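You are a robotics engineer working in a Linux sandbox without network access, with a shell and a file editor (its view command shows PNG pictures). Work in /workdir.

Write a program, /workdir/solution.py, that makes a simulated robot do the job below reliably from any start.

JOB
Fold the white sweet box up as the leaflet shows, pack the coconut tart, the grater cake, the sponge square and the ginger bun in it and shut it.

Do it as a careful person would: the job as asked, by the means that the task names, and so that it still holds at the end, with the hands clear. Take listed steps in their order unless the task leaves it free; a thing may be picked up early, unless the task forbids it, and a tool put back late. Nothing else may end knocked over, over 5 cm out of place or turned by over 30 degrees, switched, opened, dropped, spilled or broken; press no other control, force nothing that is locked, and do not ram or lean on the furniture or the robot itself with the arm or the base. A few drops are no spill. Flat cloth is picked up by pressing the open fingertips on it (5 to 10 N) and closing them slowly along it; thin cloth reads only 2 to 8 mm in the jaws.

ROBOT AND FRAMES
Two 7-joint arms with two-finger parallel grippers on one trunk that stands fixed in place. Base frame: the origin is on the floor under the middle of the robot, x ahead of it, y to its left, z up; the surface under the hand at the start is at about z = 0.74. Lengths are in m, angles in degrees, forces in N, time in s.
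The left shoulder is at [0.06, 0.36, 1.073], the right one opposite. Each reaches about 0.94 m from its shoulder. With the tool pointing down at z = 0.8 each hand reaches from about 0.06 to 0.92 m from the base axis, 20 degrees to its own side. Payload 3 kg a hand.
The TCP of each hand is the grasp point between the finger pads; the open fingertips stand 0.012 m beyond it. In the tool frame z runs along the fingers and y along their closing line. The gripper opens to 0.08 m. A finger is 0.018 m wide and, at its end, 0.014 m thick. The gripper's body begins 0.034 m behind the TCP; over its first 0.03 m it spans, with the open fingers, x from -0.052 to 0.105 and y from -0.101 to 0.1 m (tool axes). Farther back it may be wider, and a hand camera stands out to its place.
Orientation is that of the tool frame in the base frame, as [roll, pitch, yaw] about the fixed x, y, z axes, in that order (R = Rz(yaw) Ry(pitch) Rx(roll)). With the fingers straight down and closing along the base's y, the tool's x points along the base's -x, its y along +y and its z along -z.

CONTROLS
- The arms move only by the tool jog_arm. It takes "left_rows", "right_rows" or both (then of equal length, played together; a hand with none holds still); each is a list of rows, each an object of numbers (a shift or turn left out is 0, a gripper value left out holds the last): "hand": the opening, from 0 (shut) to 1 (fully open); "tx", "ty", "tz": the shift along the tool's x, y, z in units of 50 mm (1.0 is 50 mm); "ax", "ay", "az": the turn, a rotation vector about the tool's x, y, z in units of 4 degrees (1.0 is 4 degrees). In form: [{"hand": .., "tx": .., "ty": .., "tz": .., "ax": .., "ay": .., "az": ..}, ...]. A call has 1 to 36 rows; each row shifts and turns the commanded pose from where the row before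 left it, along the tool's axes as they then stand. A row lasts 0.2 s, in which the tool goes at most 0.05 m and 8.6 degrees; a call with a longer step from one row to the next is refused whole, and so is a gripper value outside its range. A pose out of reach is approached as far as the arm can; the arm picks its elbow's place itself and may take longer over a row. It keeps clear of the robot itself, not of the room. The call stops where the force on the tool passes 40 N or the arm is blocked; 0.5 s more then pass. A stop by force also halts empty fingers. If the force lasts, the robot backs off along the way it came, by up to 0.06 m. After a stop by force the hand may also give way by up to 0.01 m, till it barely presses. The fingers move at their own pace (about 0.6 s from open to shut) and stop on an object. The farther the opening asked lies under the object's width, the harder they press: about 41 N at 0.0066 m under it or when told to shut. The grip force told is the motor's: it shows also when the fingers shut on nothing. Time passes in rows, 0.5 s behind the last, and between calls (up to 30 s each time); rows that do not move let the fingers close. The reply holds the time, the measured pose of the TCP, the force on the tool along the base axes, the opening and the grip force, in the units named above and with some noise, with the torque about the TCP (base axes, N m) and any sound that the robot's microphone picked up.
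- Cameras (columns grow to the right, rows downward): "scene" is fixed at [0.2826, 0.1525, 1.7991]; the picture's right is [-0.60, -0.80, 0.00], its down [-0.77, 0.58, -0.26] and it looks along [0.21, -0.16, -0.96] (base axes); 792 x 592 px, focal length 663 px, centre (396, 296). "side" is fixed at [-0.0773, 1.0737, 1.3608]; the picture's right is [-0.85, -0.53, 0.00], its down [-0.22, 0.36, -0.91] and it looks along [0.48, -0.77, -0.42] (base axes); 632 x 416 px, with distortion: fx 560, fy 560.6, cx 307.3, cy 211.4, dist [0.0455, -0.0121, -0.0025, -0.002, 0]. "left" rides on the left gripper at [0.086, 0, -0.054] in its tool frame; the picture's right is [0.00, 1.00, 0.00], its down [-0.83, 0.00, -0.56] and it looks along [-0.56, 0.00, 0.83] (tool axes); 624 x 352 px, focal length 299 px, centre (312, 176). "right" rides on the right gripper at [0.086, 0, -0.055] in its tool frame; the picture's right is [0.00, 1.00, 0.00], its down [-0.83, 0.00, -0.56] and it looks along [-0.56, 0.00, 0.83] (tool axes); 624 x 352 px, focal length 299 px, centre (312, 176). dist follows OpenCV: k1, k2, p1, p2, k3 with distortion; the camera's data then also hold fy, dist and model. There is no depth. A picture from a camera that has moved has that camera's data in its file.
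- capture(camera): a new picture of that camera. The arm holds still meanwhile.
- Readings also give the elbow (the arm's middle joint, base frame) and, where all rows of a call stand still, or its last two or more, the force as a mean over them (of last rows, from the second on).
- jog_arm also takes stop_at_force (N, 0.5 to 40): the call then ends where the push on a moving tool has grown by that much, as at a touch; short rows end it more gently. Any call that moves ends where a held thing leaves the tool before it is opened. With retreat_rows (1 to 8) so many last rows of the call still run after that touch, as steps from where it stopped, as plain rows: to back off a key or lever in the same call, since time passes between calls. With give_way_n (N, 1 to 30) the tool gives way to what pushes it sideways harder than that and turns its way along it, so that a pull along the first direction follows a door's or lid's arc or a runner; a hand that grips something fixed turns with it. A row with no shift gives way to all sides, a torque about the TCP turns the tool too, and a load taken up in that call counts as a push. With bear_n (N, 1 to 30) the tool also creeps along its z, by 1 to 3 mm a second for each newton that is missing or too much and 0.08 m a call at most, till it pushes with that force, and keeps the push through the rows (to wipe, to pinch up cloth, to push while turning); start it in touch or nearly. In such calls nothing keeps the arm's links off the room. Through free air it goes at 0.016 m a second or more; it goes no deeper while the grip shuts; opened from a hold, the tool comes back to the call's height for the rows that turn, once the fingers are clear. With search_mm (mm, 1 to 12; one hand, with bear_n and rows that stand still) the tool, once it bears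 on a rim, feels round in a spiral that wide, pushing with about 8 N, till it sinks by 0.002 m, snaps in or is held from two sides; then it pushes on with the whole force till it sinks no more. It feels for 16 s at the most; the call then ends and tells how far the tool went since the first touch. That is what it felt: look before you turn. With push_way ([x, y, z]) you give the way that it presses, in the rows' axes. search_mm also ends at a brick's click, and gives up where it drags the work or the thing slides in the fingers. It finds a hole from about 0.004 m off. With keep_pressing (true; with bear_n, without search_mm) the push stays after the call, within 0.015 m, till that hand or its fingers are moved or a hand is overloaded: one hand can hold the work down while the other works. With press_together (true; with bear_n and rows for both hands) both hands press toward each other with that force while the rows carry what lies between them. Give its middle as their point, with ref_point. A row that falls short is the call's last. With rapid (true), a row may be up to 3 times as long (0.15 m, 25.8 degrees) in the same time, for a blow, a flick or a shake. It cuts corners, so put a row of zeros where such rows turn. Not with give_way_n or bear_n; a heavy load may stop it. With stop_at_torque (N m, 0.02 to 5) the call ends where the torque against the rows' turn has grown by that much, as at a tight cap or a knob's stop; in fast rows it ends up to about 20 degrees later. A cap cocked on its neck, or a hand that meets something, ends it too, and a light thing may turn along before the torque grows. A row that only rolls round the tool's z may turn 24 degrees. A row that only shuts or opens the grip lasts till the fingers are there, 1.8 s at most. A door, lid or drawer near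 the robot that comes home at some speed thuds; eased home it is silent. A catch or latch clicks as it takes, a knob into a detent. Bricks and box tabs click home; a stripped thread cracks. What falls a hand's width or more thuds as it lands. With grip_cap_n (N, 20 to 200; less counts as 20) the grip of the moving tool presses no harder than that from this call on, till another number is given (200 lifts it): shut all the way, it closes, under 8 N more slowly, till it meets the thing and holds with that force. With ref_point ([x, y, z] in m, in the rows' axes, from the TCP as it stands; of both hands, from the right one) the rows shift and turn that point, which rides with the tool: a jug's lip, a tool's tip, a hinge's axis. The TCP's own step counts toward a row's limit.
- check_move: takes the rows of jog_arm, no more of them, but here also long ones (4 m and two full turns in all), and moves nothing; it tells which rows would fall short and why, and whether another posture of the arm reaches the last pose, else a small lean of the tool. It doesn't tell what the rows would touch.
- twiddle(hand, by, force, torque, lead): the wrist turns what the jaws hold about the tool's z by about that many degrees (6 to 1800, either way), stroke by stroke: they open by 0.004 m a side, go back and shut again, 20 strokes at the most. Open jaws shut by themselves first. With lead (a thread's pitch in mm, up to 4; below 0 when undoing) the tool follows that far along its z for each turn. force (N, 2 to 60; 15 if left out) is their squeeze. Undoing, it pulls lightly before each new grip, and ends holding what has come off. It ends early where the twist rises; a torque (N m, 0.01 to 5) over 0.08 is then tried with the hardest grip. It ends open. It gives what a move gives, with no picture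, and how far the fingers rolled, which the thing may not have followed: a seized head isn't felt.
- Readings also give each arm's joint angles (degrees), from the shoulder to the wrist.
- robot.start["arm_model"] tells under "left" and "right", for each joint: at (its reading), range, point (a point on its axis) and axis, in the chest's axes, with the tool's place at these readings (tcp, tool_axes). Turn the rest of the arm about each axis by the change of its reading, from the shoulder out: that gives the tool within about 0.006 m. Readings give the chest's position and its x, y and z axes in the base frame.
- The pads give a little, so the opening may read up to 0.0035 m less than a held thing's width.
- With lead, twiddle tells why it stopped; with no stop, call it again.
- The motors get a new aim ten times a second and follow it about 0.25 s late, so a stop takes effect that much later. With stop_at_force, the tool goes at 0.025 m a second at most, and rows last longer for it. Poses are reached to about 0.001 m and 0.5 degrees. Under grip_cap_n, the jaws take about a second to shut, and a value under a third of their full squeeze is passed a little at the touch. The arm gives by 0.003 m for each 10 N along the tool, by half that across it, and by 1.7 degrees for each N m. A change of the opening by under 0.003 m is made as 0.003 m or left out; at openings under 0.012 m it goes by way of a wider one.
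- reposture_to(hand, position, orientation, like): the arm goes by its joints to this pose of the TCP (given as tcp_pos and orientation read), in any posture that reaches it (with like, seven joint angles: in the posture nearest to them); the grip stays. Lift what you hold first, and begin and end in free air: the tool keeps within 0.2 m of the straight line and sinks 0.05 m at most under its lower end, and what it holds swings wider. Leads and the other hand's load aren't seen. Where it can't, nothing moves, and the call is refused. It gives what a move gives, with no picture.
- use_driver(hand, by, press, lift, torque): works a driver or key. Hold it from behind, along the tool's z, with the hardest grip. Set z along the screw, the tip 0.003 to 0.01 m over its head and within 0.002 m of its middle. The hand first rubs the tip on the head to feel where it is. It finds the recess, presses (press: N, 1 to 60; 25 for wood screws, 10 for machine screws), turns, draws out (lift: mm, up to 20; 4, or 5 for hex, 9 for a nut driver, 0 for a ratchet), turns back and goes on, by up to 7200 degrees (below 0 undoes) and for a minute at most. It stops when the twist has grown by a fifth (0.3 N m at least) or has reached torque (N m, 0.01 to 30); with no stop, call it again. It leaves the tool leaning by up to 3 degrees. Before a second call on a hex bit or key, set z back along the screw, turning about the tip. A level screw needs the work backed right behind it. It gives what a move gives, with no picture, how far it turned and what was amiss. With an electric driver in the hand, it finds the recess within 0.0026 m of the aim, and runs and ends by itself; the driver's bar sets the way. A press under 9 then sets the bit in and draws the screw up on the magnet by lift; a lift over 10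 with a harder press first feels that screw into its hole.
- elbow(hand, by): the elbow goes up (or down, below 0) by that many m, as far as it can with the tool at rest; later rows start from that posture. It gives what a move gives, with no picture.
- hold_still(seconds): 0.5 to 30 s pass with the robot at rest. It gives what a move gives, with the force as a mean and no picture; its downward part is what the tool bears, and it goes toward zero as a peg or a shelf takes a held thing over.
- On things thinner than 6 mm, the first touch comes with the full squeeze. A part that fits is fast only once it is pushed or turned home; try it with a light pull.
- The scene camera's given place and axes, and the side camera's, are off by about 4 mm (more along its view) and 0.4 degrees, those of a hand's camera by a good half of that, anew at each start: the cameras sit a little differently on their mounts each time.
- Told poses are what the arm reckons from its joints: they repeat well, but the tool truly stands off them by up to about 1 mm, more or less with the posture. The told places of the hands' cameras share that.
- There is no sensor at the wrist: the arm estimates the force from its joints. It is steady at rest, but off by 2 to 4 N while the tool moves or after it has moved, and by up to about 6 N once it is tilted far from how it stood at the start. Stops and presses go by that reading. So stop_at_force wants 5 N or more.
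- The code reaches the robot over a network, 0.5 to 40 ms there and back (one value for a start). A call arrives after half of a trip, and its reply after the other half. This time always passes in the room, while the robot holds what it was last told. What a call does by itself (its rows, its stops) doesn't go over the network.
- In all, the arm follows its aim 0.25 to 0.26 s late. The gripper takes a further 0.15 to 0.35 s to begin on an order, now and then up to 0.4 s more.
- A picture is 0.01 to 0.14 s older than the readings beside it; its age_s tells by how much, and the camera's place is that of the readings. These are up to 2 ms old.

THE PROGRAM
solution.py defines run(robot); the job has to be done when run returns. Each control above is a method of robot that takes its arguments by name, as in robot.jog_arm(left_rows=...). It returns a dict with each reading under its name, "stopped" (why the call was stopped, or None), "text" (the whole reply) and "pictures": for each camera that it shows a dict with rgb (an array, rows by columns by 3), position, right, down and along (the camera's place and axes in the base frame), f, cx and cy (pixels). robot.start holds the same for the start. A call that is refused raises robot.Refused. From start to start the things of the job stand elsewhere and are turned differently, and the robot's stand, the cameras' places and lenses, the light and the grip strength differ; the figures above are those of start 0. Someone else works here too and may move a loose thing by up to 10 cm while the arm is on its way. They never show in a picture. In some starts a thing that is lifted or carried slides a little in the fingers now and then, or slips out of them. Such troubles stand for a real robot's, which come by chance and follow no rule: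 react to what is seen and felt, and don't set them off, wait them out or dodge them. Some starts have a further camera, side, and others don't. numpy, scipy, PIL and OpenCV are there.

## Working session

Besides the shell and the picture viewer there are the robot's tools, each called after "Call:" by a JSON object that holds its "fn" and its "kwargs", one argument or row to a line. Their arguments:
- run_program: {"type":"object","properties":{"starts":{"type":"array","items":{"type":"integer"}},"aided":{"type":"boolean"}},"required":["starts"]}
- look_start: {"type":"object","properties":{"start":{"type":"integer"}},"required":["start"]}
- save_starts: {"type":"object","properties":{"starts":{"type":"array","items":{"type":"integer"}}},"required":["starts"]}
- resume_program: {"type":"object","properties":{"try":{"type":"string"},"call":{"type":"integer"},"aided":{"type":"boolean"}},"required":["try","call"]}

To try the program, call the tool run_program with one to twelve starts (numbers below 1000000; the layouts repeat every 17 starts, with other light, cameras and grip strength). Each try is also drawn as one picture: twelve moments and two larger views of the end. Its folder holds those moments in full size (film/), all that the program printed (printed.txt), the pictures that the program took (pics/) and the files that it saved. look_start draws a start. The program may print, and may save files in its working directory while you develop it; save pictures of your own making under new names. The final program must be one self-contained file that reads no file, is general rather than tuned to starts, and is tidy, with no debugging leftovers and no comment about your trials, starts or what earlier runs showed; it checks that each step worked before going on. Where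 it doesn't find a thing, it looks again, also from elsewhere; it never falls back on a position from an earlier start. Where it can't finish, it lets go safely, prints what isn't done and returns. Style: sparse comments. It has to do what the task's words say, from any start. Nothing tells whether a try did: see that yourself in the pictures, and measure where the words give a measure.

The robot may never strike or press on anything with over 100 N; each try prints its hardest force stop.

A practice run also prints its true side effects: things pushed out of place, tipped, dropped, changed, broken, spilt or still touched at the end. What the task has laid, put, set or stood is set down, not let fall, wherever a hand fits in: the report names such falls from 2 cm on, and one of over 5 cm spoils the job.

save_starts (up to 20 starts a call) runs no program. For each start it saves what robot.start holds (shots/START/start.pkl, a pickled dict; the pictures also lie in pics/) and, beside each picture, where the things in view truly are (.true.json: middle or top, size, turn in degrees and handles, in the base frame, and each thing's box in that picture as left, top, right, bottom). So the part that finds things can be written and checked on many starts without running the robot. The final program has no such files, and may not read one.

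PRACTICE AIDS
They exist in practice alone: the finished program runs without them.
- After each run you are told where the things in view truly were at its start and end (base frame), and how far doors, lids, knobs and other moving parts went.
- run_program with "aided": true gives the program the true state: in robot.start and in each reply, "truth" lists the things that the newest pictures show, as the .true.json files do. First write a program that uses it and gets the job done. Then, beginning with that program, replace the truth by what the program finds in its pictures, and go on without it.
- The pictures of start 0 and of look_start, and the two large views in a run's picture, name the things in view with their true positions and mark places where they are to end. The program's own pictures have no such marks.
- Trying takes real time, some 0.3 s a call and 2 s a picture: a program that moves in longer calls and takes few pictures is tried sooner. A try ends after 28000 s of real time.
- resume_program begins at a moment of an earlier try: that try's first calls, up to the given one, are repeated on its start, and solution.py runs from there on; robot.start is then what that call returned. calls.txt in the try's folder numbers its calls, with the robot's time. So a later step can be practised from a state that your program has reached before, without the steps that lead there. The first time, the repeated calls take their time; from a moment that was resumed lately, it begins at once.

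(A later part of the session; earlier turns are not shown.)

View /tmp/m.png

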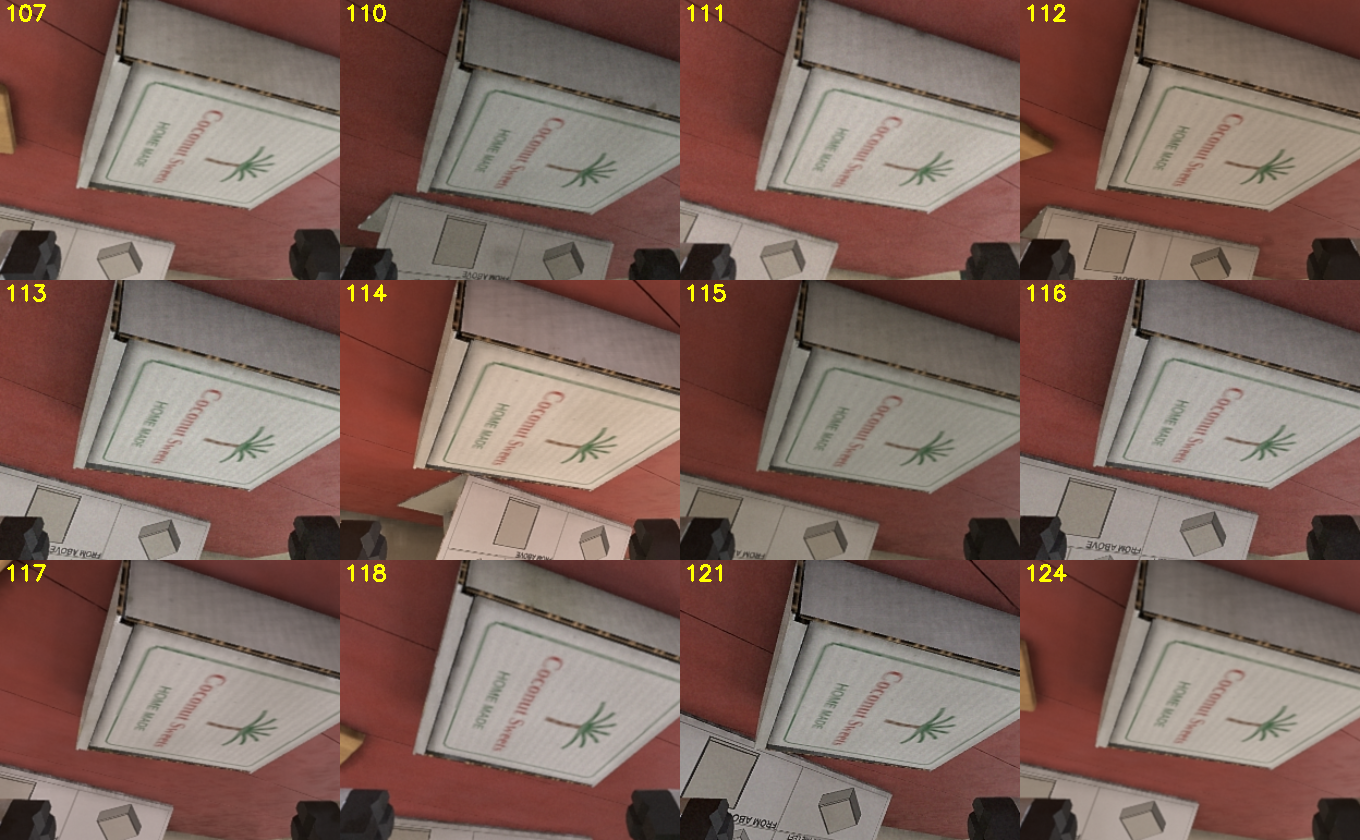

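Call:
{"fn": "run_program", "kwargs": {
  "starts": [1700,2398,3403,4101,5106,6110,7224,8332,9537,10218,11720,12331]
}}

```text
start 1700: the program ran to its end; ended at 1022 s after 762 calls; force stops 0; side effects: none; picture: runs/173_start1700/film.png
truly, at the start (base frame, m): white sweet box middle [0.533, 0.143, 0.741], turned 5.0 degrees; coconut tart middle [0.629, -0.336, 0.762], turned 9.0 degrees; white sweet box inside top [0.533, 0.145, 0.743], turned 5.0 degrees; grater cake middle [0.616, -0.255, 0.762], turned 13.0 degrees; sponge square middle [0.604, -0.174, 0.762], turned 4.0 degrees; ginger bun middle [0.591, -0.093, 0.762], turned 9.0 degrees; white sweet box right side middle [0.639, 0.152, 0.741], turned to 0.0 degrees (shut 90.0, open 0.0); white sweet box back wall middle [0.525, 0.254, 0.741], turned to -0.0 degrees (shut 90.0, open 0.0); white sweet box right back ear middle [0.63, 0.262, 0.741], turned to 0.0 degrees (shut 90.0, open 0.0); white sweet box front wall middle [0.542, 0.032, 0.741], turned to -0.0 degrees (shut 90.0, open 0.0); white sweet box left side middle [0.428, 0.135, 0.741], turned to -0.0 degrees (shut 90.0, open 0.0); white sweet box right front ear middle [0.648, 0.04, 0.741], turned to -0.0 degrees (shut 90.0, open 0.0); white sweet box wall top middle [0.544, 0.005, 0.741], turned to -0.0 degrees (shut 90.0, open 0.0); white sweet box left back ear middle [0.419, 0.245, 0.741], turned to 0.0 degrees (shut 90.0, open 0.0); white sweet box inner wall middle [0.547, -0.023, 0.741], turned to 0.0 degrees (shut 90.0, open 0.0); white sweet box left front ear middle [0.437, 0.023, 0.741], turned to -0.0 degrees (shut 90.0, open 0.0)
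truly, at the end (base frame, m): white sweet box middle [0.559, 0.12, 0.741], turned 20.0 degrees; coconut tart middle [0.58, 0.166, 0.753], turned 29.0 degrees; white sweet box inside top [0.559, 0.122, 0.743], turned 20.0 degrees; grater cake middle [0.514, 0.142, 0.753], turned 155.0 degrees; sponge square middle [0.602, 0.101, 0.753], turned 155.0 degrees; ginger bun middle [0.591, -0.092, 0.762], turned 9.0 degrees; white sweet box lid flap middle [0.5, 0.283, 0.928], turned to 100.1 degrees (shut 90.0, open 0.0); white sweet box right lid wing middle [0.591, 0.285, 0.859], turned to 58.6 degrees (shut 90.0, open 0.0)
truly, parts that move: white sweet box right side turns from 90 (shut) to 0 (open) degrees: 0 at the start, 0 to 148.5 on the way, 88.9 at the end; white sweet box back wall turns from 90 (shut) to 0 (open) degrees: -0 at the start, -1.2 to 44.3 on the way, 44 at the end; white sweet box right back ear turns from 90 (shut) to 0 (open) degrees: 0 at the start, -28.6 to 155.3 on the way, 88.5 at the end; white sweet box front wall turns from 90 (shut) to 0 (open) degrees: -0 at the start, -0.1 to 90.5 on the way, 89.4 at the end; white sweet box left side turns from 90 (shut) to 0 (open) degrees: -0 at the start, -0.1 to 150.5 on the way, 88.9 at the end; white sweet box right front ear turns from 90 (shut) to 0 (open) degrees: -0 at the start, -28.1 to 112.5 on the way, 89.6 at the end; white sweet box wall top turns from 90 (shut) to 0 (open) degrees: -0 at the start, -0.1 to 100.3 on the way, 82.9 at the end; white sweet box left back ear turns from 90 (shut) to 0 (open) degrees: 0 at the start, -36.5 to 154.4 on the way, 88.1 at the end
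While packing the ginger bun: the ginger bun is not between the jaws
While packing the ginger bun: no posture reaches the work
While packing the ginger bun: no posture reaches the work
While packing the ginger bun: no posture reaches the work
Not done: packing the ginger bun; tucking the wings in; shutting the lid

start 2398: the program ran to its end; ended at 1146 s after 817 calls; force stops 0; side effects: none; picture: runs/173_start2398/film.png
truly, at the start (base frame, m): white sweet box middle [0.382, 0.224, 0.741], turned -16.0 degrees; coconut tart middle [0.568, -0.017, 0.762], turned -162.0 degrees; white sweet box inside top [0.383, 0.226, 0.743], turned -16.0 degrees; grater cake middle [0.593, -0.095, 0.762], turned -158.0 degrees; sponge square middle [0.619, -0.173, 0.762], turned -167.0 degrees; ginger bun middle [0.644, -0.251, 0.762], turned -162.0 degrees; leaflet middle [0.752, 0.352, 0.873], turned -87.0 degrees; white sweet box right back ear middle [0.514, 0.302, 0.741], turned to 0.0 degrees (shut 90.0, open 0.0); white sweet box right side middle [0.485, 0.195, 0.741], turned to 0.0 degrees (shut 90.0, open 0.0); cooling board middle [0.606, -0.134, 0.746], turned -162.0 degrees; white sweet box right front ear middle [0.454, 0.087, 0.741], turned to -0.0 degrees (shut 90.0, open 0.0); white sweet box right lid wing middle [0.534, 0.41, 0.741], turned to 0.0 degrees (shut 90.0, open 0.0); white sweet box back wall middle [0.412, 0.331, 0.741], turned to -0.0 degrees (shut 90.0, open 0.0); white sweet box lid middle [0.441, 0.433, 0.741], turned to 0.0 degrees (shut 90.0, open 0.0); white sweet box front wall middle [0.352, 0.117, 0.741], turned to -0.0 degrees (shut 90.0, open 0.0); white sweet box wall top middle [0.345, 0.09, 0.741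], turned to -0.0 degrees (shut 90.0, open 0.0)
truly, at the end (base frame, m): white sweet box middle [0.495, 0.15, 0.741], turned 19.0 degrees; coconut tart middle [0.514, 0.195, 0.753], turned -78.0 degrees; white sweet box inside top [0.494, 0.151, 0.743], turned 19.0 degrees; grater cake middle [0.446, 0.173, 0.753], turned -26.0 degrees; sponge square middle [0.537, 0.129, 0.753], turned -26.0 degrees; ginger bun middle [0.473, 0.107, 0.753], turned -98.0 degrees
truly, parts that move: white sweet box right back ear turns from 90 (shut) to 0 (open) degrees: 0 at the start, -35 to 155.2 on the way, 90 at the end; white sweet box right side turns from 90 (shut) to 0 (open) degrees: 0 at the start, 0 to 150.2 on the way, 89 at the end; white sweet box right front ear turns from 90 (shut) to 0 (open) degrees: -0 at the start, -34.5 to 113.2 on the way, 89.6 at the end; white sweet box right lid wing turns from 90 (shut) to 0 (open) degrees: 0 at the start, 0 to 121.1 on the way, 87.8 at the end; white sweet box back wall turns from 90 (shut) to 0 (open) degrees: -0 at the start, -1.1 to 90.5 on the way, 90.5 at the end; white sweet box lid turns from 90 (shut) to 0 (open) degrees: 0 at the start, -6.6 to 90.8 on the way, 90.8 at the end; white sweet box front wall turns from 90 (shut) to 0 (open) degrees: -0 at the start, -0.2 to 90.5 on the way, 89.4 at the end; white sweet box wall top turns from 90 (shut) to 0 (open) degrees: -0 at the start, -0.1 to 101.6 on the way, 87.1 at the end
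Done.

start 3403: the program ran to its end; ended at 958 s after 706 calls; force stops 0; side effects: none; picture: runs/173_start3403/film.png
truly, at the start (base frame, m): white sweet box middle [0.501, 0.208, 0.741], turned -7.0 degrees; coconut tart middle [0.635, -0.133, 0.762], turned 162.0 degrees; white sweet box inside top [0.501, 0.21, 0.743], turned -7.0 degrees; grater cake middle [0.609, -0.211, 0.762], turned 166.0 degrees; sponge square middle [0.583, -0.288, 0.762], turned 157.0 degrees; ginger bun middle [0.557, -0.366, 0.762], turned 162.0 degrees; white sweet box front wall middle [0.487, 0.097, 0.741], turned to -0.0 degrees (shut 90.0, open 0.0); white sweet box right side middle [0.606, 0.194, 0.741], turned to 0.0 degrees (shut 90.0, open 0.0); white sweet box wall top middle [0.483, 0.07, 0.741], turned to -0.0 degrees (shut 90.0, open 0.0); white sweet box right front ear middle [0.592, 0.083, 0.741], turned to -0.0 degrees (shut 90.0, open 0.0); white sweet box inner wall middle [0.48, 0.043, 0.741], turned to 0.0 degrees (shut 90.0, open 0.0); white sweet box left side middle [0.395, 0.221, 0.741], turned to 0.0 degrees (shut 90.0, open 0.0); cooling board middle [0.596, -0.25, 0.746], turned 162.0 degrees; white sweet box back wall middle [0.515, 0.318, 0.741], turned to -0.0 degrees (shut 90.0, open 0.0); white sweet box left front ear middle [0.381, 0.11, 0.741], turned to -0.0 degrees (shut 90.0, open 0.0); white sweet box right back ear middle [0.62, 0.304, 0.741], turned to 0.0 degrees (shut 90.0, open 0.0)
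truly, at the end (base frame, m): white sweet box middle [0.56, 0.117, 0.741], turned 21.0 degrees; coconut tart middle [0.579, 0.165, 0.753], turned -133.0 degrees; white sweet box inside top [0.559, 0.119, 0.743], turned 21.0 degrees; grater cake middle [0.515, 0.14, 0.753], turned -24.0 degrees; sponge square middle [0.604, 0.098, 0.753], turned -24.0 degrees; ginger bun middle [0.54, 0.074, 0.753], turned -178.0 degrees
truly, parts that move: white sweet box front wall turns from 90 (shut) to 0 (open) degrees: -0 at the start, -0.7 to 90.5 on the way, 89.4 at the end; white sweet box right side turns from 90 (shut) to 0 (open) degrees: 0 at the start, 0 to 149.6 on the way, 89.3 at the end; white sweet box wall top turns from 90 (shut) to 0 (open) degrees: -0 at the start, -0.1 to 97.9 on the way, 85.9 at the end; white sweet box right front ear turns from 90 (shut) to 0 (open) degrees: -0 at the start, -32.2 to 111.7 on the way, 89.6 at the end; white sweet box inner wall turns from 90 (shut) to 0 (open) degrees: 0 at the start, 0 to 102.4 on the way, 93.3 at the end; white sweet box left side turns from 90 (shut) to 0 (open) degrees: 0 at the start, -0.1 to 151.7 on the way, 89.3 at the end; white sweet box back wall turns from 90 (shut) to 0 (open) degrees: -0 at the start, -1 to 90.2 on the way, 90.2 at the end; white sweet box left front ear turns from 90 (shut) to 0 (open) degrees: -0 at the start, -40.6 to 111.2 on the way, 89.6 at the end
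Done.

start 4101: the program ran to its end; ended at 1009 s after 763 calls; force stops 0; side effects: none; picture: runs/173_start4101/film.png
truly, at the start (base frame, m): white sweet box middle [0.65, 0.253, 0.741], turned 14.0 degrees; coconut tart middle [0.616, -0.118, 0.762], turned 177.0 degrees; white sweet box inside top [0.65, 0.254, 0.743], turned 14.0 degrees; grater cake middle [0.612, -0.2, 0.762], turned -179.0 degrees; sponge square middle [0.607, -0.282, 0.762], turned 172.0 degrees; ginger bun middle [0.602, -0.364, 0.762], turned 177.0 degrees; white sweet box left side middle [0.547, 0.228, 0.741], turned to 0.0 degrees (shut 90.0, open 0.0); white sweet box left front ear middle [0.574, 0.118, 0.741], turned to -0.0 degrees (shut 90.0, open 0.0); cooling board middle [0.609, -0.241, 0.746], turned 177.0 degrees; white sweet box left back ear middle [0.521, 0.335, 0.741], turned to 0.0 degrees (shut 90.0, open 0.0); white sweet box front wall middle [0.677, 0.145, 0.741], turned to -0.0 degrees (shut 90.0, open 0.0); white sweet box wall top middle [0.683, 0.117, 0.741], turned to -0.0 degrees (shut 90.0, open 0.0); white sweet box inner wall middle [0.69, 0.091, 0.741], turned to 0.0 degrees (shut 90.0, open 0.0); white sweet box back wall middle [0.624, 0.361, 0.741], turned to -0.0 degrees (shut 90.0, open 0.0); white sweet box right side middle [0.754, 0.278, 0.741], turned to 0.0 degrees (shut 90.0, open 0.0); white sweet box right front ear middle [0.78, 0.168, 0.741], turned to -0.0 degrees (shut 90.0, open 0.0)
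truly, at the end (base frame, m): white sweet box middle [0.56, 0.117, 0.741], turned 20.0 degrees; coconut tart middle [0.58, 0.162, 0.753], turned -53.0 degrees; white sweet box inside top [0.559, 0.118, 0.743], turned 20.0 degrees; grater cake middle [0.514, 0.138, 0.753], turned -25.0 degrees; sponge square middle [0.605, 0.096, 0.753], turned -25.0 degrees; ginger bun middle [0.539, 0.073, 0.753], turned -163.0 degrees
truly, parts that move: white sweet box left side turns from 90 (shut) to 0 (open) degrees: 0 at the start, -0.1 to 149.8 on the way, 89.3 at the end; white sweet box left front ear turns from 90 (shut) to 0 (open) degrees: -0 at the start, -33 to 119.7 on the way, 89.6 at the end; white sweet box left back ear turns from 90 (shut) to 0 (open) degrees: 0 at the start, -33.5 to 155.3 on the way, 89.9 at the end; white sweet box front wall turns from 90 (shut) to 0 (open) degrees: -0 at the start, -0.2 to 90.5 on the way, 89.5 at the end; white sweet box wall top turns from 90 (shut) to 0 (open) degrees: -0 at the start, -0.1 to 97.7 on the way, 80.9 at the end; white sweet box inner wall turns from 90 (shut) to 0 (open) degrees: 0 at the start, 0 to 109.7 on the way, 98.2 at the end; white sweet box back wall turns from 90 (shut) to 0 (open) degrees: -0 at the start, -1 to 90.5 on the way, 90.5 at the end; white sweet box right side turns from 90 (shut) to 0 (open) degrees: 0 at the start, 0 to 147.5 on the way, 88.8 at the end
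Done.

start 5106: the program ran to its end; ended at 1100 s after 790 calls; force stops 0; side effects: none; picture: runs/173_start5106/film.png
truly, at the start (base frame, m): white sweet box middle [0.603, 0.341, 0.741], turned 6.0 degrees; coconut tart middle [0.766, 0.051, 0.762], turned 108.0 degrees; white sweet box inside top [0.603, 0.343, 0.743], turned 6.0 degrees; grater cake middle [0.688, 0.025, 0.762], turned 112.0 degrees; sponge square middle [0.61, 0.0, 0.762], turned 103.0 degrees; ginger bun middle [0.532, -0.026, 0.762], turned 108.0 degrees; white sweet box left back ear middle [0.487, 0.441, 0.741], turned to 0.0 degrees (shut 90.0, open 0.0); white sweet box left side middle [0.498, 0.33, 0.741], turned to 0.0 degrees (shut 90.0, open 0.0); white sweet box back wall middle [0.592, 0.452, 0.741], turned to -0.0 degrees (shut 90.0, open 0.0); white sweet box left lid wing middle [0.485, 0.551, 0.741], turned to 0.0 degrees (shut 90.0, open 0.0); cooling board middle [0.649, 0.013, 0.746], turned 108.0 degrees; white sweet box lid middle [0.581, 0.557, 0.741], turned to 0.0 degrees (shut 90.0, open 0.0); white sweet box left front ear middle [0.509, 0.218, 0.741], turned to -0.0 degrees (shut 90.0, open 0.0); white sweet box right back ear middle [0.697, 0.462, 0.741], turned to 0.0 degrees (shut 90.0, open 0.0); white sweet box front wall middle [0.615, 0.231, 0.741], turned to -0.0 degrees (shut 90.0, open 0.0); white sweet box right side middle [0.709, 0.352, 0.741], turned to 0.0 degrees (shut 90.0, open 0.0)
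truly, at the end (base frame, m): white sweet box middle [0.56, 0.152, 0.741], turned 20.0 degrees; coconut tart middle [0.58, 0.199, 0.753], turned 173.0 degrees; white sweet box inside top [0.559, 0.154, 0.743], turned 20.0 degrees; grater cake middle [0.514, 0.175, 0.753], turned -115.0 degrees; sponge square middle [0.604, 0.132, 0.753], turned -115.0 degrees; ginger bun middle [0.538, 0.109, 0.753], turned 173.0 degrees
truly, parts that move: white sweet box left back ear turns from 90 (shut) to 0 (open) degrees: 0 at the start, -35.1 to 154.9 on the way, 89.9 at the end; white sweet box left side turns from 90 (shut) to 0 (open) degrees: 0 at the start, -0.1 to 150.2 on the way, 89.3 at the end; white sweet box back wall turns from 90 (shut) to 0 (open) degrees: -0 at the start, -1.2 to 90.4 on the way, 90.4 at the end; white sweet box left lid wing turns from 90 (shut) to 0 (open) degrees: 0 at the start, 0 to 120.8 on the way, 87.8 at the end; white sweet box lid turns from 90 (shut) to 0 (open) degrees: 0 at the start, -3.3 to 90.9 on the way, 90.9 at the end; white sweet box left front ear turns from 90 (shut) to 0 (open) degrees: -0 at the start, -34.6 to 112.3 on the way, 89.6 at the end; white sweet box right back ear turns from 90 (shut) to 0 (open) degrees: 0 at the start, -29.4 to 155 on the way, 90 at the end; white sweet box front wall turns from 90 (shut) to 0 (open) degrees: -0 at the start, -0.6 to 90.5 on the way, 89.5 at the end
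Done.

start 6110: the program ran to its end; ended at 970 s after 736 calls; force stops 0; side effects: none; picture: runs/173_start6110/film.png
truly, at the start (base frame, m): white sweet box middle [0.593, 0.156, 0.741], turned 24.0 degrees; coconut tart middle [0.559, -0.189, 0.762], turned -154.0 degrees; white sweet box inside top [0.592, 0.157, 0.743], turned 24.0 degrees; grater cake middle [0.594, -0.263, 0.762], turned -150.0 degrees; sponge square middle [0.63, -0.337, 0.762], turned -159.0 degrees; ginger bun middle [0.665, -0.411, 0.762], turned -154.0 degrees; white sweet box left side middle [0.496, 0.113, 0.741], turned to 0.0 degrees (shut 90.0, open 0.0); white sweet box left front ear middle [0.541, 0.01, 0.741], turned to -0.0 degrees (shut 90.0, open 0.0); white sweet box front wall middle [0.637, 0.054, 0.741], turned to -0.0 degrees (shut 90.0, open 0.0); white sweet box left back ear middle [0.451, 0.215, 0.741], turned to 0.0 degrees (shut 90.0, open 0.0); white sweet box wall top middle [0.648, 0.028, 0.741], turned to -0.0 degrees (shut 90.0, open 0.0); white sweet box inner wall middle [0.659, 0.003, 0.741], turned to 0.0 degrees (shut 90.0, open 0.0); white sweet box back wall middle [0.548, 0.258, 0.741], turned to -0.0 degrees (shut 90.0, open 0.0); cooling board middle [0.612, -0.3, 0.746], turned -154.0 degrees; white sweet box right side middle [0.69, 0.198, 0.741], turned to 0.0 degrees (shut 90.0, open 0.0); white sweet box right front ear middle [0.735, 0.095, 0.741], turned to -0.0 degrees (shut 90.0, open 0.0)
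truly, at the end (base frame, m): white sweet box middle [0.561, 0.116, 0.741], turned 20.0 degrees; coconut tart middle [0.582, 0.163, 0.753], turned -134.0 degrees; white sweet box inside top [0.561, 0.117, 0.743], turned 20.0 degrees; grater cake middle [0.516, 0.138, 0.753], turned -25.0 degrees; sponge square middle [0.605, 0.097, 0.753], turned -24.0 degrees; ginger bun middle [0.542, 0.073, 0.753], turned -89.0 degrees
truly, parts that move: white sweet box left side turns from 90 (shut) to 0 (open) degrees: 0 at the start, -0.1 to 150.3 on the way, 89.4 at the end; white sweet box left front ear turns from 90 (shut) to 0 (open) degrees: -0 at the start, -35 to 117.6 on the way, 89.6 at the end; white sweet box front wall turns from 90 (shut) to 0 (open) degrees: -0 at the start, -0.5 to 90.5 on the way, 89.5 at the end; white sweet box left back ear turns from 90 (shut) to 0 (open) degrees: 0 at the start, -35.5 to 155.4 on the way, 90 at the end; white sweet box wall top turns from 90 (shut) to 0 (open) degrees: -0 at the start, -0.1 to 98.3 on the way, 81.7 at the end; white sweet box inner wall turns from 90 (shut) to 0 (open) degrees: 0 at the start, 0 to 110.2 on the way, 97.3 at the end; white sweet box back wall turns from 90 (shut) to 0 (open) degrees: -0 at the start, -0.9 to 90.5 on the way, 90.5 at the end; white sweet box right side turns from 90 (shut) to 0 (open) degrees: 0 at the start, -0.1 to 149.2 on the way, 89.4 at the end
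Done.

start 7224: the program ran to its end; ended at 990 s after 724 calls; force stops 0; side effects: none; picture: runs/173_start7224/film.png
truly, at the start (base frame, m): white sweet box middle [0.609, 0.234, 0.741], turned -19.0 degrees; coconut tart middle [0.732, -0.286, 0.762], turned -14.0 degrees; white sweet box inside top [0.61, 0.236, 0.743], turned -19.0 degrees; grater cake middle [0.752, -0.207, 0.762], turned -10.0 degrees; sponge square middle [0.772, -0.127, 0.762], turned -19.0 degrees; ginger bun middle [0.792, -0.048, 0.762], turned -14.0 degrees; white sweet box left side middle [0.509, 0.269, 0.741], turned to 0.0 degrees (shut 90.0, open 0.0); white sweet box left back ear middle [0.545, 0.374, 0.741], turned to 0.0 degrees (shut 90.0, open 0.0); cooling board middle [0.762, -0.167, 0.746], turned -14.0 degrees; white sweet box left front ear middle [0.472, 0.163, 0.741], turned to -0.0 degrees (shut 90.0, open 0.0); white sweet box back wall middle [0.646, 0.339, 0.741], turned to -0.0 degrees (shut 90.0, open 0.0); white sweet box front wall middle [0.572, 0.129, 0.741], turned to -0.0 degrees (shut 90.0, open 0.0); white sweet box wall top middle [0.563, 0.103, 0.741], turned to -0.0 degrees (shut 90.0, open 0.0); white sweet box right side middle [0.709, 0.199, 0.741], turned to 0.0 degrees (shut 90.0, open 0.0); white sweet box inner wall middle [0.554, 0.077, 0.741], turned to 0.0 degrees (shut 90.0, open 0.0); white sweet box left lid wing middle [0.591, 0.474, 0.741], turned to 0.0 degrees (shut 90.0, open 0.0)
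truly, at the end (base frame, m): white sweet box middle [0.593, 0.117, 0.741], turned 8.0 degrees; coconut tart middle [0.622, 0.158, 0.753], turned 39.0 degrees; white sweet box inside top [0.592, 0.119, 0.743], turned 8.0 degrees; grater cake middle [0.554, 0.149, 0.753], turned 143.0 degrees; sponge square middle [0.633, 0.089, 0.753], turned 143.0 degrees; ginger bun middle [0.563, 0.08, 0.753], turned -138.0 degrees
truly, parts that move: white sweet box left side turns from 90 (shut) to 0 (open) degrees: 0 at the start, -0.1 to 149.9 on the way, 89.3 at the end; white sweet box left back ear turns from 90 (shut) to 0 (open) degrees: 0 at the start, -34.3 to 154.5 on the way, 90 at the end; white sweet box left front ear turns from 90 (shut) to 0 (open) degrees: -0 at the start, -33.8 to 113.4 on the way, 89.6 at the end; white sweet box back wall turns from 90 (shut) to 0 (open) degrees: -0 at the start, -1.4 to 90.5 on the way, 90.5 at the end; white sweet box front wall turns from 90 (shut) to 0 (open) degrees: -0 at the start, -0.1 to 90.5 on the way, 89.4 at the end; white sweet box wall top turns from 90 (shut) to 0 (open) degrees: -0 at the start, -0.1 to 98.4 on the way, 83.4 at the end; white sweet box right side turns from 90 (shut) to 0 (open) degrees: 0 at the start, 0 to 148.6 on the way, 89.3 at the end; white sweet box inner wall turns from 90 (shut) to 0 (open) degrees: 0 at the start, -2.3 to 109 on the way, 95.7 at the end
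Done.

start 8332: the program ran to its end; ended at 971 s after 712 calls; force stops 0; side effects: none; picture: runs/173_start8332/film.png
truly, at the start (base frame, m): white sweet box middle [0.517, 0.191, 0.741], turned 50.0 degrees; coconut tart middle [0.457, -0.146, 0.762], turned -87.0 degrees; white sweet box inside top [0.516, 0.192, 0.743], turned 50.0 degrees; grater cake middle [0.539, -0.142, 0.762], turned -83.0 degrees; sponge square middle [0.621, -0.139, 0.762], turned -92.0 degrees; ginger bun middle [0.703, -0.135, 0.762], turned -87.0 degrees; white sweet box back wall middle [0.432, 0.262, 0.741], turned to -0.0 degrees (shut 90.0, open 0.0); white sweet box right back ear middle [0.5, 0.343, 0.741], turned to 0.0 degrees (shut 90.0, open 0.0); white sweet box right side middle [0.585, 0.272, 0.741], turned to -0.0 degrees (shut 90.0, open 0.0); white sweet box left back ear middle [0.364, 0.18, 0.741], turned to 0.0 degrees (shut 90.0, open 0.0); white sweet box lid middle [0.35, 0.329, 0.741], turned to -0.0 degrees (shut 90.0, open 0.0); cooling board middle [0.58, -0.14, 0.746], turned -87.0 degrees; white sweet box left side middle [0.449, 0.109, 0.741], turned to 0.0 degrees (shut 90.0, open 0.0); white sweet box right lid wing middle [0.409, 0.405, 0.741], turned to 0.0 degrees (shut 90.0, open 0.0); white sweet box left lid wing middle [0.286, 0.257, 0.741], turned to 0.0 degrees (shut 90.0, open 0.0); white sweet box front wall middle [0.603, 0.119, 0.741], turned to -0.0 degrees (shut 90.0, open 0.0)
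truly, at the end (base frame, m): white sweet box middle [0.564, 0.116, 0.741], turned 20.0 degrees; coconut tart middle [0.584, 0.162, 0.753], turned -22.0 degrees; white sweet box inside top [0.563, 0.117, 0.743], turned 20.0 degrees; grater cake middle [0.521, 0.137, 0.753], turned 65.0 degrees; sponge square middle [0.611, 0.094, 0.753], turned 65.0 degrees; ginger bun middle [0.543, 0.069, 0.753], turned -22.0 degrees
truly, parts that move: white sweet box back wall turns from 90 (shut) to 0 (open) degrees: -0 at the start, -1.1 to 90.5 on the way, 90.5 at the end; white sweet box right back ear turns from 90 (shut) to 0 (open) degrees: 0 at the start, -29.6 to 154.3 on the way, 90 at the end; white sweet box right side turns from 90 (shut) to 0 (open) degrees: -0 at the start, -0 to 148.8 on the way, 89.3 at the end; white sweet box left back ear turns from 90 (shut) to 0 (open) degrees: 0 at the start, -41.3 to 155.1 on the way, 90 at the end; white sweet box lid turns from 90 (shut) to 0 (open) degrees: -0 at the start, -3.4 to 91 on the way, 91 at the end; white sweet box left side turns from 90 (shut) to 0 (open) degrees: 0 at the start, -0.1 to 151.8 on the way, 89.3 at the end; white sweet box right lid wing turns from 90 (shut) to 0 (open) degrees: 0 at the start, 0 to 121.2 on the way, 87.8 at the end; white sweet box left lid wing turns from 90 (shut) to 0 (open) degrees: 0 at the start, 0 to 121.1 on the way, 87.8 at the end
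Done.

start 9537: the program ran to its end; ended at 985 s after 733 calls; force stops 0; side effects: none; picture: runs/173_start9537/film.png
truly, at the start (base frame, m): white sweet box middle [0.533, 0.143, 0.741], turned 5.0 degrees; coconut tart middle [0.629, -0.336, 0.762], turned 9.0 degrees; white sweet box inside top [0.533, 0.145, 0.743], turned 5.0 degrees; grater cake middle [0.616, -0.255, 0.762], turned 13.0 degrees; sponge square middle [0.604, -0.174, 0.762], turned 4.0 degrees; ginger bun middle [0.591, -0.093, 0.762], turned 9.0 degrees; cooling board middle [0.61, -0.214, 0.746], turned 9.0 degrees; white sweet box right side middle [0.639, 0.152, 0.741], turned to 0.0 degrees (shut 90.0, open 0.0); white sweet box back wall middle [0.525, 0.254, 0.741], turned to -0.0 degrees (shut 90.0, open 0.0); white sweet box right back ear middle [0.63, 0.262, 0.741], turned to 0.0 degrees (shut 90.0, open 0.0); white sweet box front wall middle [0.542, 0.032, 0.741], turned to -0.0 degrees (shut 90.0, open 0.0); white sweet box right front ear middle [0.648, 0.04, 0.741], turned to -0.0 degrees (shut 90.0, open 0.0); white sweet box left side middle [0.428, 0.135, 0.741], turned to -0.0 degrees (shut 90.0, open 0.0); white sweet box left back ear middle [0.419, 0.245, 0.741], turned to 0.0 degrees (shut 90.0, open 0.0); white sweet box wall top middle [0.544, 0.005, 0.741], turned to -0.0 degrees (shut 90.0, open 0.0); white sweet box lid middle [0.516, 0.36, 0.741], turned to 0.0 degrees (shut 90.0, open 0.0)
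truly, at the end (base frame, m): white sweet box middle [0.561, 0.118, 0.741], turned 21.0 degrees; coconut tart middle [0.579, 0.164, 0.753], turned 30.0 degrees; white sweet box inside top [0.56, 0.12, 0.743], turned 21.0 degrees; grater cake middle [0.516, 0.14, 0.753], turned 156.0 degrees; sponge square middle [0.606, 0.099, 0.753], turned 156.0 degrees; ginger bun middle [0.541, 0.074, 0.753], turned 75.0 degrees
truly, parts that move: white sweet box right side turns from 90 (shut) to 0 (open) degrees: 0 at the start, 0 to 149 on the way, 89.3 at the end; white sweet box back wall turns from 90 (shut) to 0 (open) degrees: -0 at the start, -1.2 to 90.5 on the way, 90.5 at the end; white sweet box right back ear turns from 90 (shut) to 0 (open) degrees: 0 at the start, -30.4 to 154.8 on the way, 90 at the end; white sweet box front wall turns from 90 (shut) to 0 (open) degrees: -0 at the start, -0.1 to 90.5 on the way, 89.5 at the end; white sweet box right front ear turns from 90 (shut) to 0 (open) degrees: -0 at the start, -29.9 to 112.8 on the way, 89.6 at the end; white sweet box left side turns from 90 (shut) to 0 (open) degrees: -0 at the start, -0.1 to 150.8 on the way, 89.3 at the end; white sweet box left back ear turns from 90 (shut) to 0 (open) degrees: 0 at the start, -37.6 to 154.2 on the way, 90 at the end; white sweet box wall top turns from 90 (shut) to 0 (open) degrees: -0 at the start, -0.1 to 101.2 on the way, 81.4 at the end
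Done.

start 10218: the program ran to its end; ended at 1198 s after 837 calls; force stops 0; side effects: none; picture: runs/173_start10218/film.png
truly, at the start (base frame, m): white sweet box middle [0.382, 0.224, 0.741], turned -16.0 degrees; coconut tart middle [0.568, -0.017, 0.762], turned -162.0 degrees; white sweet box inside top [0.383, 0.226, 0.743], turned -16.0 degrees; grater cake middle [0.593, -0.095, 0.762], turned -158.0 degrees; sponge square middle [0.619, -0.173, 0.762], turned -167.0 degrees; ginger bun middle [0.644, -0.251, 0.762], turned -162.0 degrees; white sweet box right side middle [0.485, 0.195, 0.741], turned to 0.0 degrees (shut 90.0, open 0.0); white sweet box right back ear middle [0.514, 0.302, 0.741], turned to 0.0 degrees (shut 90.0, open 0.0); white sweet box right front ear middle [0.454, 0.087, 0.741], turned to -0.0 degrees (shut 90.0, open 0.0); white sweet box back wall middle [0.412, 0.331, 0.741], turned to -0.0 degrees (shut 90.0, open 0.0); white sweet box front wall middle [0.352, 0.117, 0.741], turned to -0.0 degrees (shut 90.0, open 0.0); white sweet box wall top middle [0.345, 0.09, 0.741], turned to -0.0 degrees (shut 90.0, open 0.0); white sweet box left side middle [0.28, 0.253, 0.741], turned to 0.0 degrees (shut 90.0, open 0.0); white sweet box inner wall middle [0.337, 0.064, 0.741], turned to 0.0 degrees (shut 90.0, open 0.0); white sweet box right lid wing middle [0.534, 0.41, 0.741], turned to 0.0 degrees (shut 90.0, open 0.0); cooling board middle [0.606, -0.134, 0.746], turned -162.0 degrees
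truly, at the end (base frame, m): white sweet box middle [0.498, 0.151, 0.741], turned 20.0 degrees; coconut tart middle [0.518, 0.198, 0.753], turned -98.0 degrees; white sweet box inside top [0.497, 0.152, 0.743], turned 20.0 degrees; grater cake middle [0.452, 0.174, 0.753], turned -26.0 degrees; sponge square middle [0.543, 0.131, 0.753], turned -25.0 degrees; ginger bun middle [0.477, 0.106, 0.753], turned -102.0 degrees
truly, parts that move: white sweet box right side turns from 90 (shut) to 0 (open) degrees: 0 at the start, 0 to 150 on the way, 89.3 at the end; white sweet box right back ear turns from 90 (shut) to 0 (open) degrees: 0 at the start, -34 to 154.7 on the way, 90 at the end; white sweet box right front ear turns from 90 (shut) to 0 (open) degrees: -0 at the start, -33.5 to 112.9 on the way, 89.6 at the end; white sweet box back wall turns from 90 (shut) to 0 (open) degrees: -0 at the start, -1.2 to 90.5 on the way, 90.5 at the end; white sweet box front wall turns from 90 (shut) to 0 (open) degrees: -0 at the start, -0.1 to 90.5 on the way, 89.5 at the end; white sweet box wall top turns from 90 (shut) to 0 (open) degrees: -0 at the start, -0.1 to 99.6 on the way, 81.3 at the end; white sweet box left side turns from 90 (shut) to 0 (open) degrees: 0 at the start, -0.1 to 150.1 on the way, 89.3 at the end; white sweet box inner wall turns from 90 (shut) to 0 (open) degrees: 0 at the start, -4.2 to 110 on the way, 97.7 at the end
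While folding the back wall, the flap and the wings: no posture reaches the work
Done.

start 11720: the program ran to its end; ended at 1142 s after 837 calls; force stops 0; side effects: none; picture: runs/173_start11720/film.png
truly, at the start (base frame, m): white sweet box middle [0.593, 0.156, 0.741], turned 24.0 degrees; coconut tart middle [0.559, -0.189, 0.762], turned -154.0 degrees; white sweet box inside top [0.592, 0.157, 0.743], turned 24.0 degrees; grater cake middle [0.594, -0.263, 0.762], turned -150.0 degrees; sponge square middle [0.63, -0.337, 0.762], turned -159.0 degrees; ginger bun middle [0.665, -0.411, 0.762], turned -154.0 degrees; white sweet box front wall middle [0.637, 0.054, 0.741], turned to -0.0 degrees (shut 90.0, open 0.0); white sweet box left side middle [0.496, 0.113, 0.741], turned to 0.0 degrees (shut 90.0, open 0.0); white sweet box wall top middle [0.648, 0.028, 0.741], turned to -0.0 degrees (shut 90.0, open 0.0); white sweet box left front ear middle [0.541, 0.01, 0.741], turned to -0.0 degrees (shut 90.0, open 0.0); white sweet box inner wall middle [0.659, 0.003, 0.741], turned to 0.0 degrees (shut 90.0, open 0.0); white sweet box right side middle [0.69, 0.198, 0.741], turned to 0.0 degrees (shut 90.0, open 0.0); white sweet box right front ear middle [0.735, 0.095, 0.741], turned to -0.0 degrees (shut 90.0, open 0.0); white sweet box back wall middle [0.548, 0.258, 0.741], turned to -0.0 degrees (shut 90.0, open 0.0); cooling board middle [0.612, -0.3, 0.746], turned -154.0 degrees; white sweet box left back ear middle [0.451, 0.215, 0.741], turned to 0.0 degrees (shut 90.0, open 0.0)
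truly, at the end (base frame, m): white sweet box middle [0.563, 0.117, 0.741], turned 21.0 degrees; coconut tart middle [0.581, 0.164, 0.753], turned -65.0 degrees; white sweet box inside top [0.562, 0.119, 0.743], turned 21.0 degrees; grater cake middle [0.517, 0.14, 0.753], turned -24.0 degrees; sponge square middle [0.609, 0.097, 0.753], turned -114.0 degrees; ginger bun middle [0.543, 0.073, 0.753], turned -87.0 degrees
truly, parts that move: white sweet box front wall turns from 90 (shut) to 0 (open) degrees: -0 at the start, -0.1 to 90.2 on the way, 89.4 at the end; white sweet box left side turns from 90 (shut) to 0 (open) degrees: 0 at the start, -0.1 to 150.3 on the way, 89.4 at the end; white sweet box wall top turns from 90 (shut) to 0 (open) degrees: -0 at the start, -0.1 to 100.2 on the way, 87.3 at the end; white sweet box left front ear turns from 90 (shut) to 0 (open) degrees: -0 at the start, -35.1 to 114.9 on the way, 89.6 at the end; white sweet box inner wall turns from 90 (shut) to 0 (open) degrees: 0 at the start, -3.5 to 109.5 on the way, 91.9 at the end; white sweet box right side turns from 90 (shut) to 0 (open) degrees: 0 at the start, -0.1 to 148.6 on the way, 89.4 at the end; white sweet box right front ear turns from 90 (shut) to 0 (open) degrees: -0 at the start, -28.3 to 115.4 on the way, 89.6 at the end; white sweet box back wall turns from 90 (shut) to 0 (open) degrees: -0 at the start, -1.1 to 90.5 on the way, 90.5 at the end
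While shutting the lid: the lid rests at 83 degrees
While shutting the lid: the lid rests at 83 degrees
While shutting the lid: the lid rests at 83 degrees
While shutting the lid: the lid rests at 83 degrees
Not done: shutting the lid

start 12331: the program ran to its end; ended at 1097 s after 772 calls; force stops 0; side effects: none; picture: runs/173_start12331/film.png
truly, at the start (base frame, m): white sweet box middle [0.603, 0.341, 0.741], turned 6.0 degrees; coconut tart middle [0.766, 0.051, 0.762], turned 108.0 degrees; white sweet box inside top [0.603, 0.343, 0.743], turned 6.0 degrees; grater cake middle [0.688, 0.025, 0.762], turned 112.0 degrees; sponge square middle [0.61, 0.0, 0.762], turned 103.0 degrees; ginger bun middle [0.532, -0.026, 0.762], turned 108.0 degrees; cooling board middle [0.649, 0.013, 0.746], turned 108.0 degrees; white sweet box left side middle [0.498, 0.33, 0.741], turned to 0.0 degrees (shut 90.0, open 0.0); white sweet box left front ear middle [0.509, 0.218, 0.741], turned to -0.0 degrees (shut 90.0, open 0.0); white sweet box front wall middle [0.615, 0.231, 0.741], turned to -0.0 degrees (shut 90.0, open 0.0); white sweet box left back ear middle [0.487, 0.441, 0.741], turned to 0.0 degrees (shut 90.0, open 0.0); white sweet box wall top middle [0.618, 0.203, 0.741], turned to -0.0 degrees (shut 90.0, open 0.0); white sweet box back wall middle [0.592, 0.452, 0.741], turned to -0.0 degrees (shut 90.0, open 0.0); white sweet box inner wall middle [0.62, 0.175, 0.741], turned to 0.0 degrees (shut 90.0, open 0.0); white sweet box right side middle [0.709, 0.352, 0.741], turned to 0.0 degrees (shut 90.0, open 0.0); white sweet box right front ear middle [0.72, 0.24, 0.741], turned to -0.0 degrees (shut 90.0, open 0.0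)
truly, at the end (base frame, m): white sweet box middle [0.562, 0.152, 0.741], turned 8.0 degrees; coconut tart middle [0.591, 0.193, 0.753], turned 161.0 degrees; white sweet box inside top [0.562, 0.154, 0.743], turned 8.0 degrees; grater cake middle [0.522, 0.184, 0.753], turned -37.0 degrees; sponge square middle [0.602, 0.124, 0.753], turned -127.0 degrees; ginger bun middle [0.533, 0.114, 0.753], turned 161.0 degrees
truly, parts that move: white sweet box left side turns from 90 (shut) to 0 (open) degrees: 0 at the start, -0.1 to 148.5 on the way, 89.3 at the end; white sweet box left front ear turns from 90 (shut) to 0 (open) degrees: -0 at the start, -28 to 114 on the way, 89.6 at the end; white sweet box front wall turns from 90 (shut) to 0 (open) degrees: -0 at the start, -0.1 to 90.5 on the way, 89.5 at the end; white sweet box left back ear turns from 90 (shut) to 0 (open) degrees: 0 at the start, -28.5 to 154.3 on the way, 90 at the end; white sweet box wall top turns from 90 (shut) to 0 (open) degrees: -0 at the start, -0.1 to 98.6 on the way, 82.5 at the end; white sweet box back wall turns from 90 (shut) to 0 (open) degrees: -0 at the start, -1.1 to 90.5 on the way, 90.5 at the end; white sweet box inner wall turns from 90 (shut) to 0 (open) degrees: 0 at the start, -0.6 to 109.7 on the way, 96.6 at the end; white sweet box right side turns from 90 (shut) to 0 (open) degrees: 0 at the start, 0 to 150.8 on the way, 89.3 at the end
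While folding the back wall, the flap and the wings: stopped in row 12 (right hand): the held thing left the tool; the commanded pose is now the measured one
Done.
```

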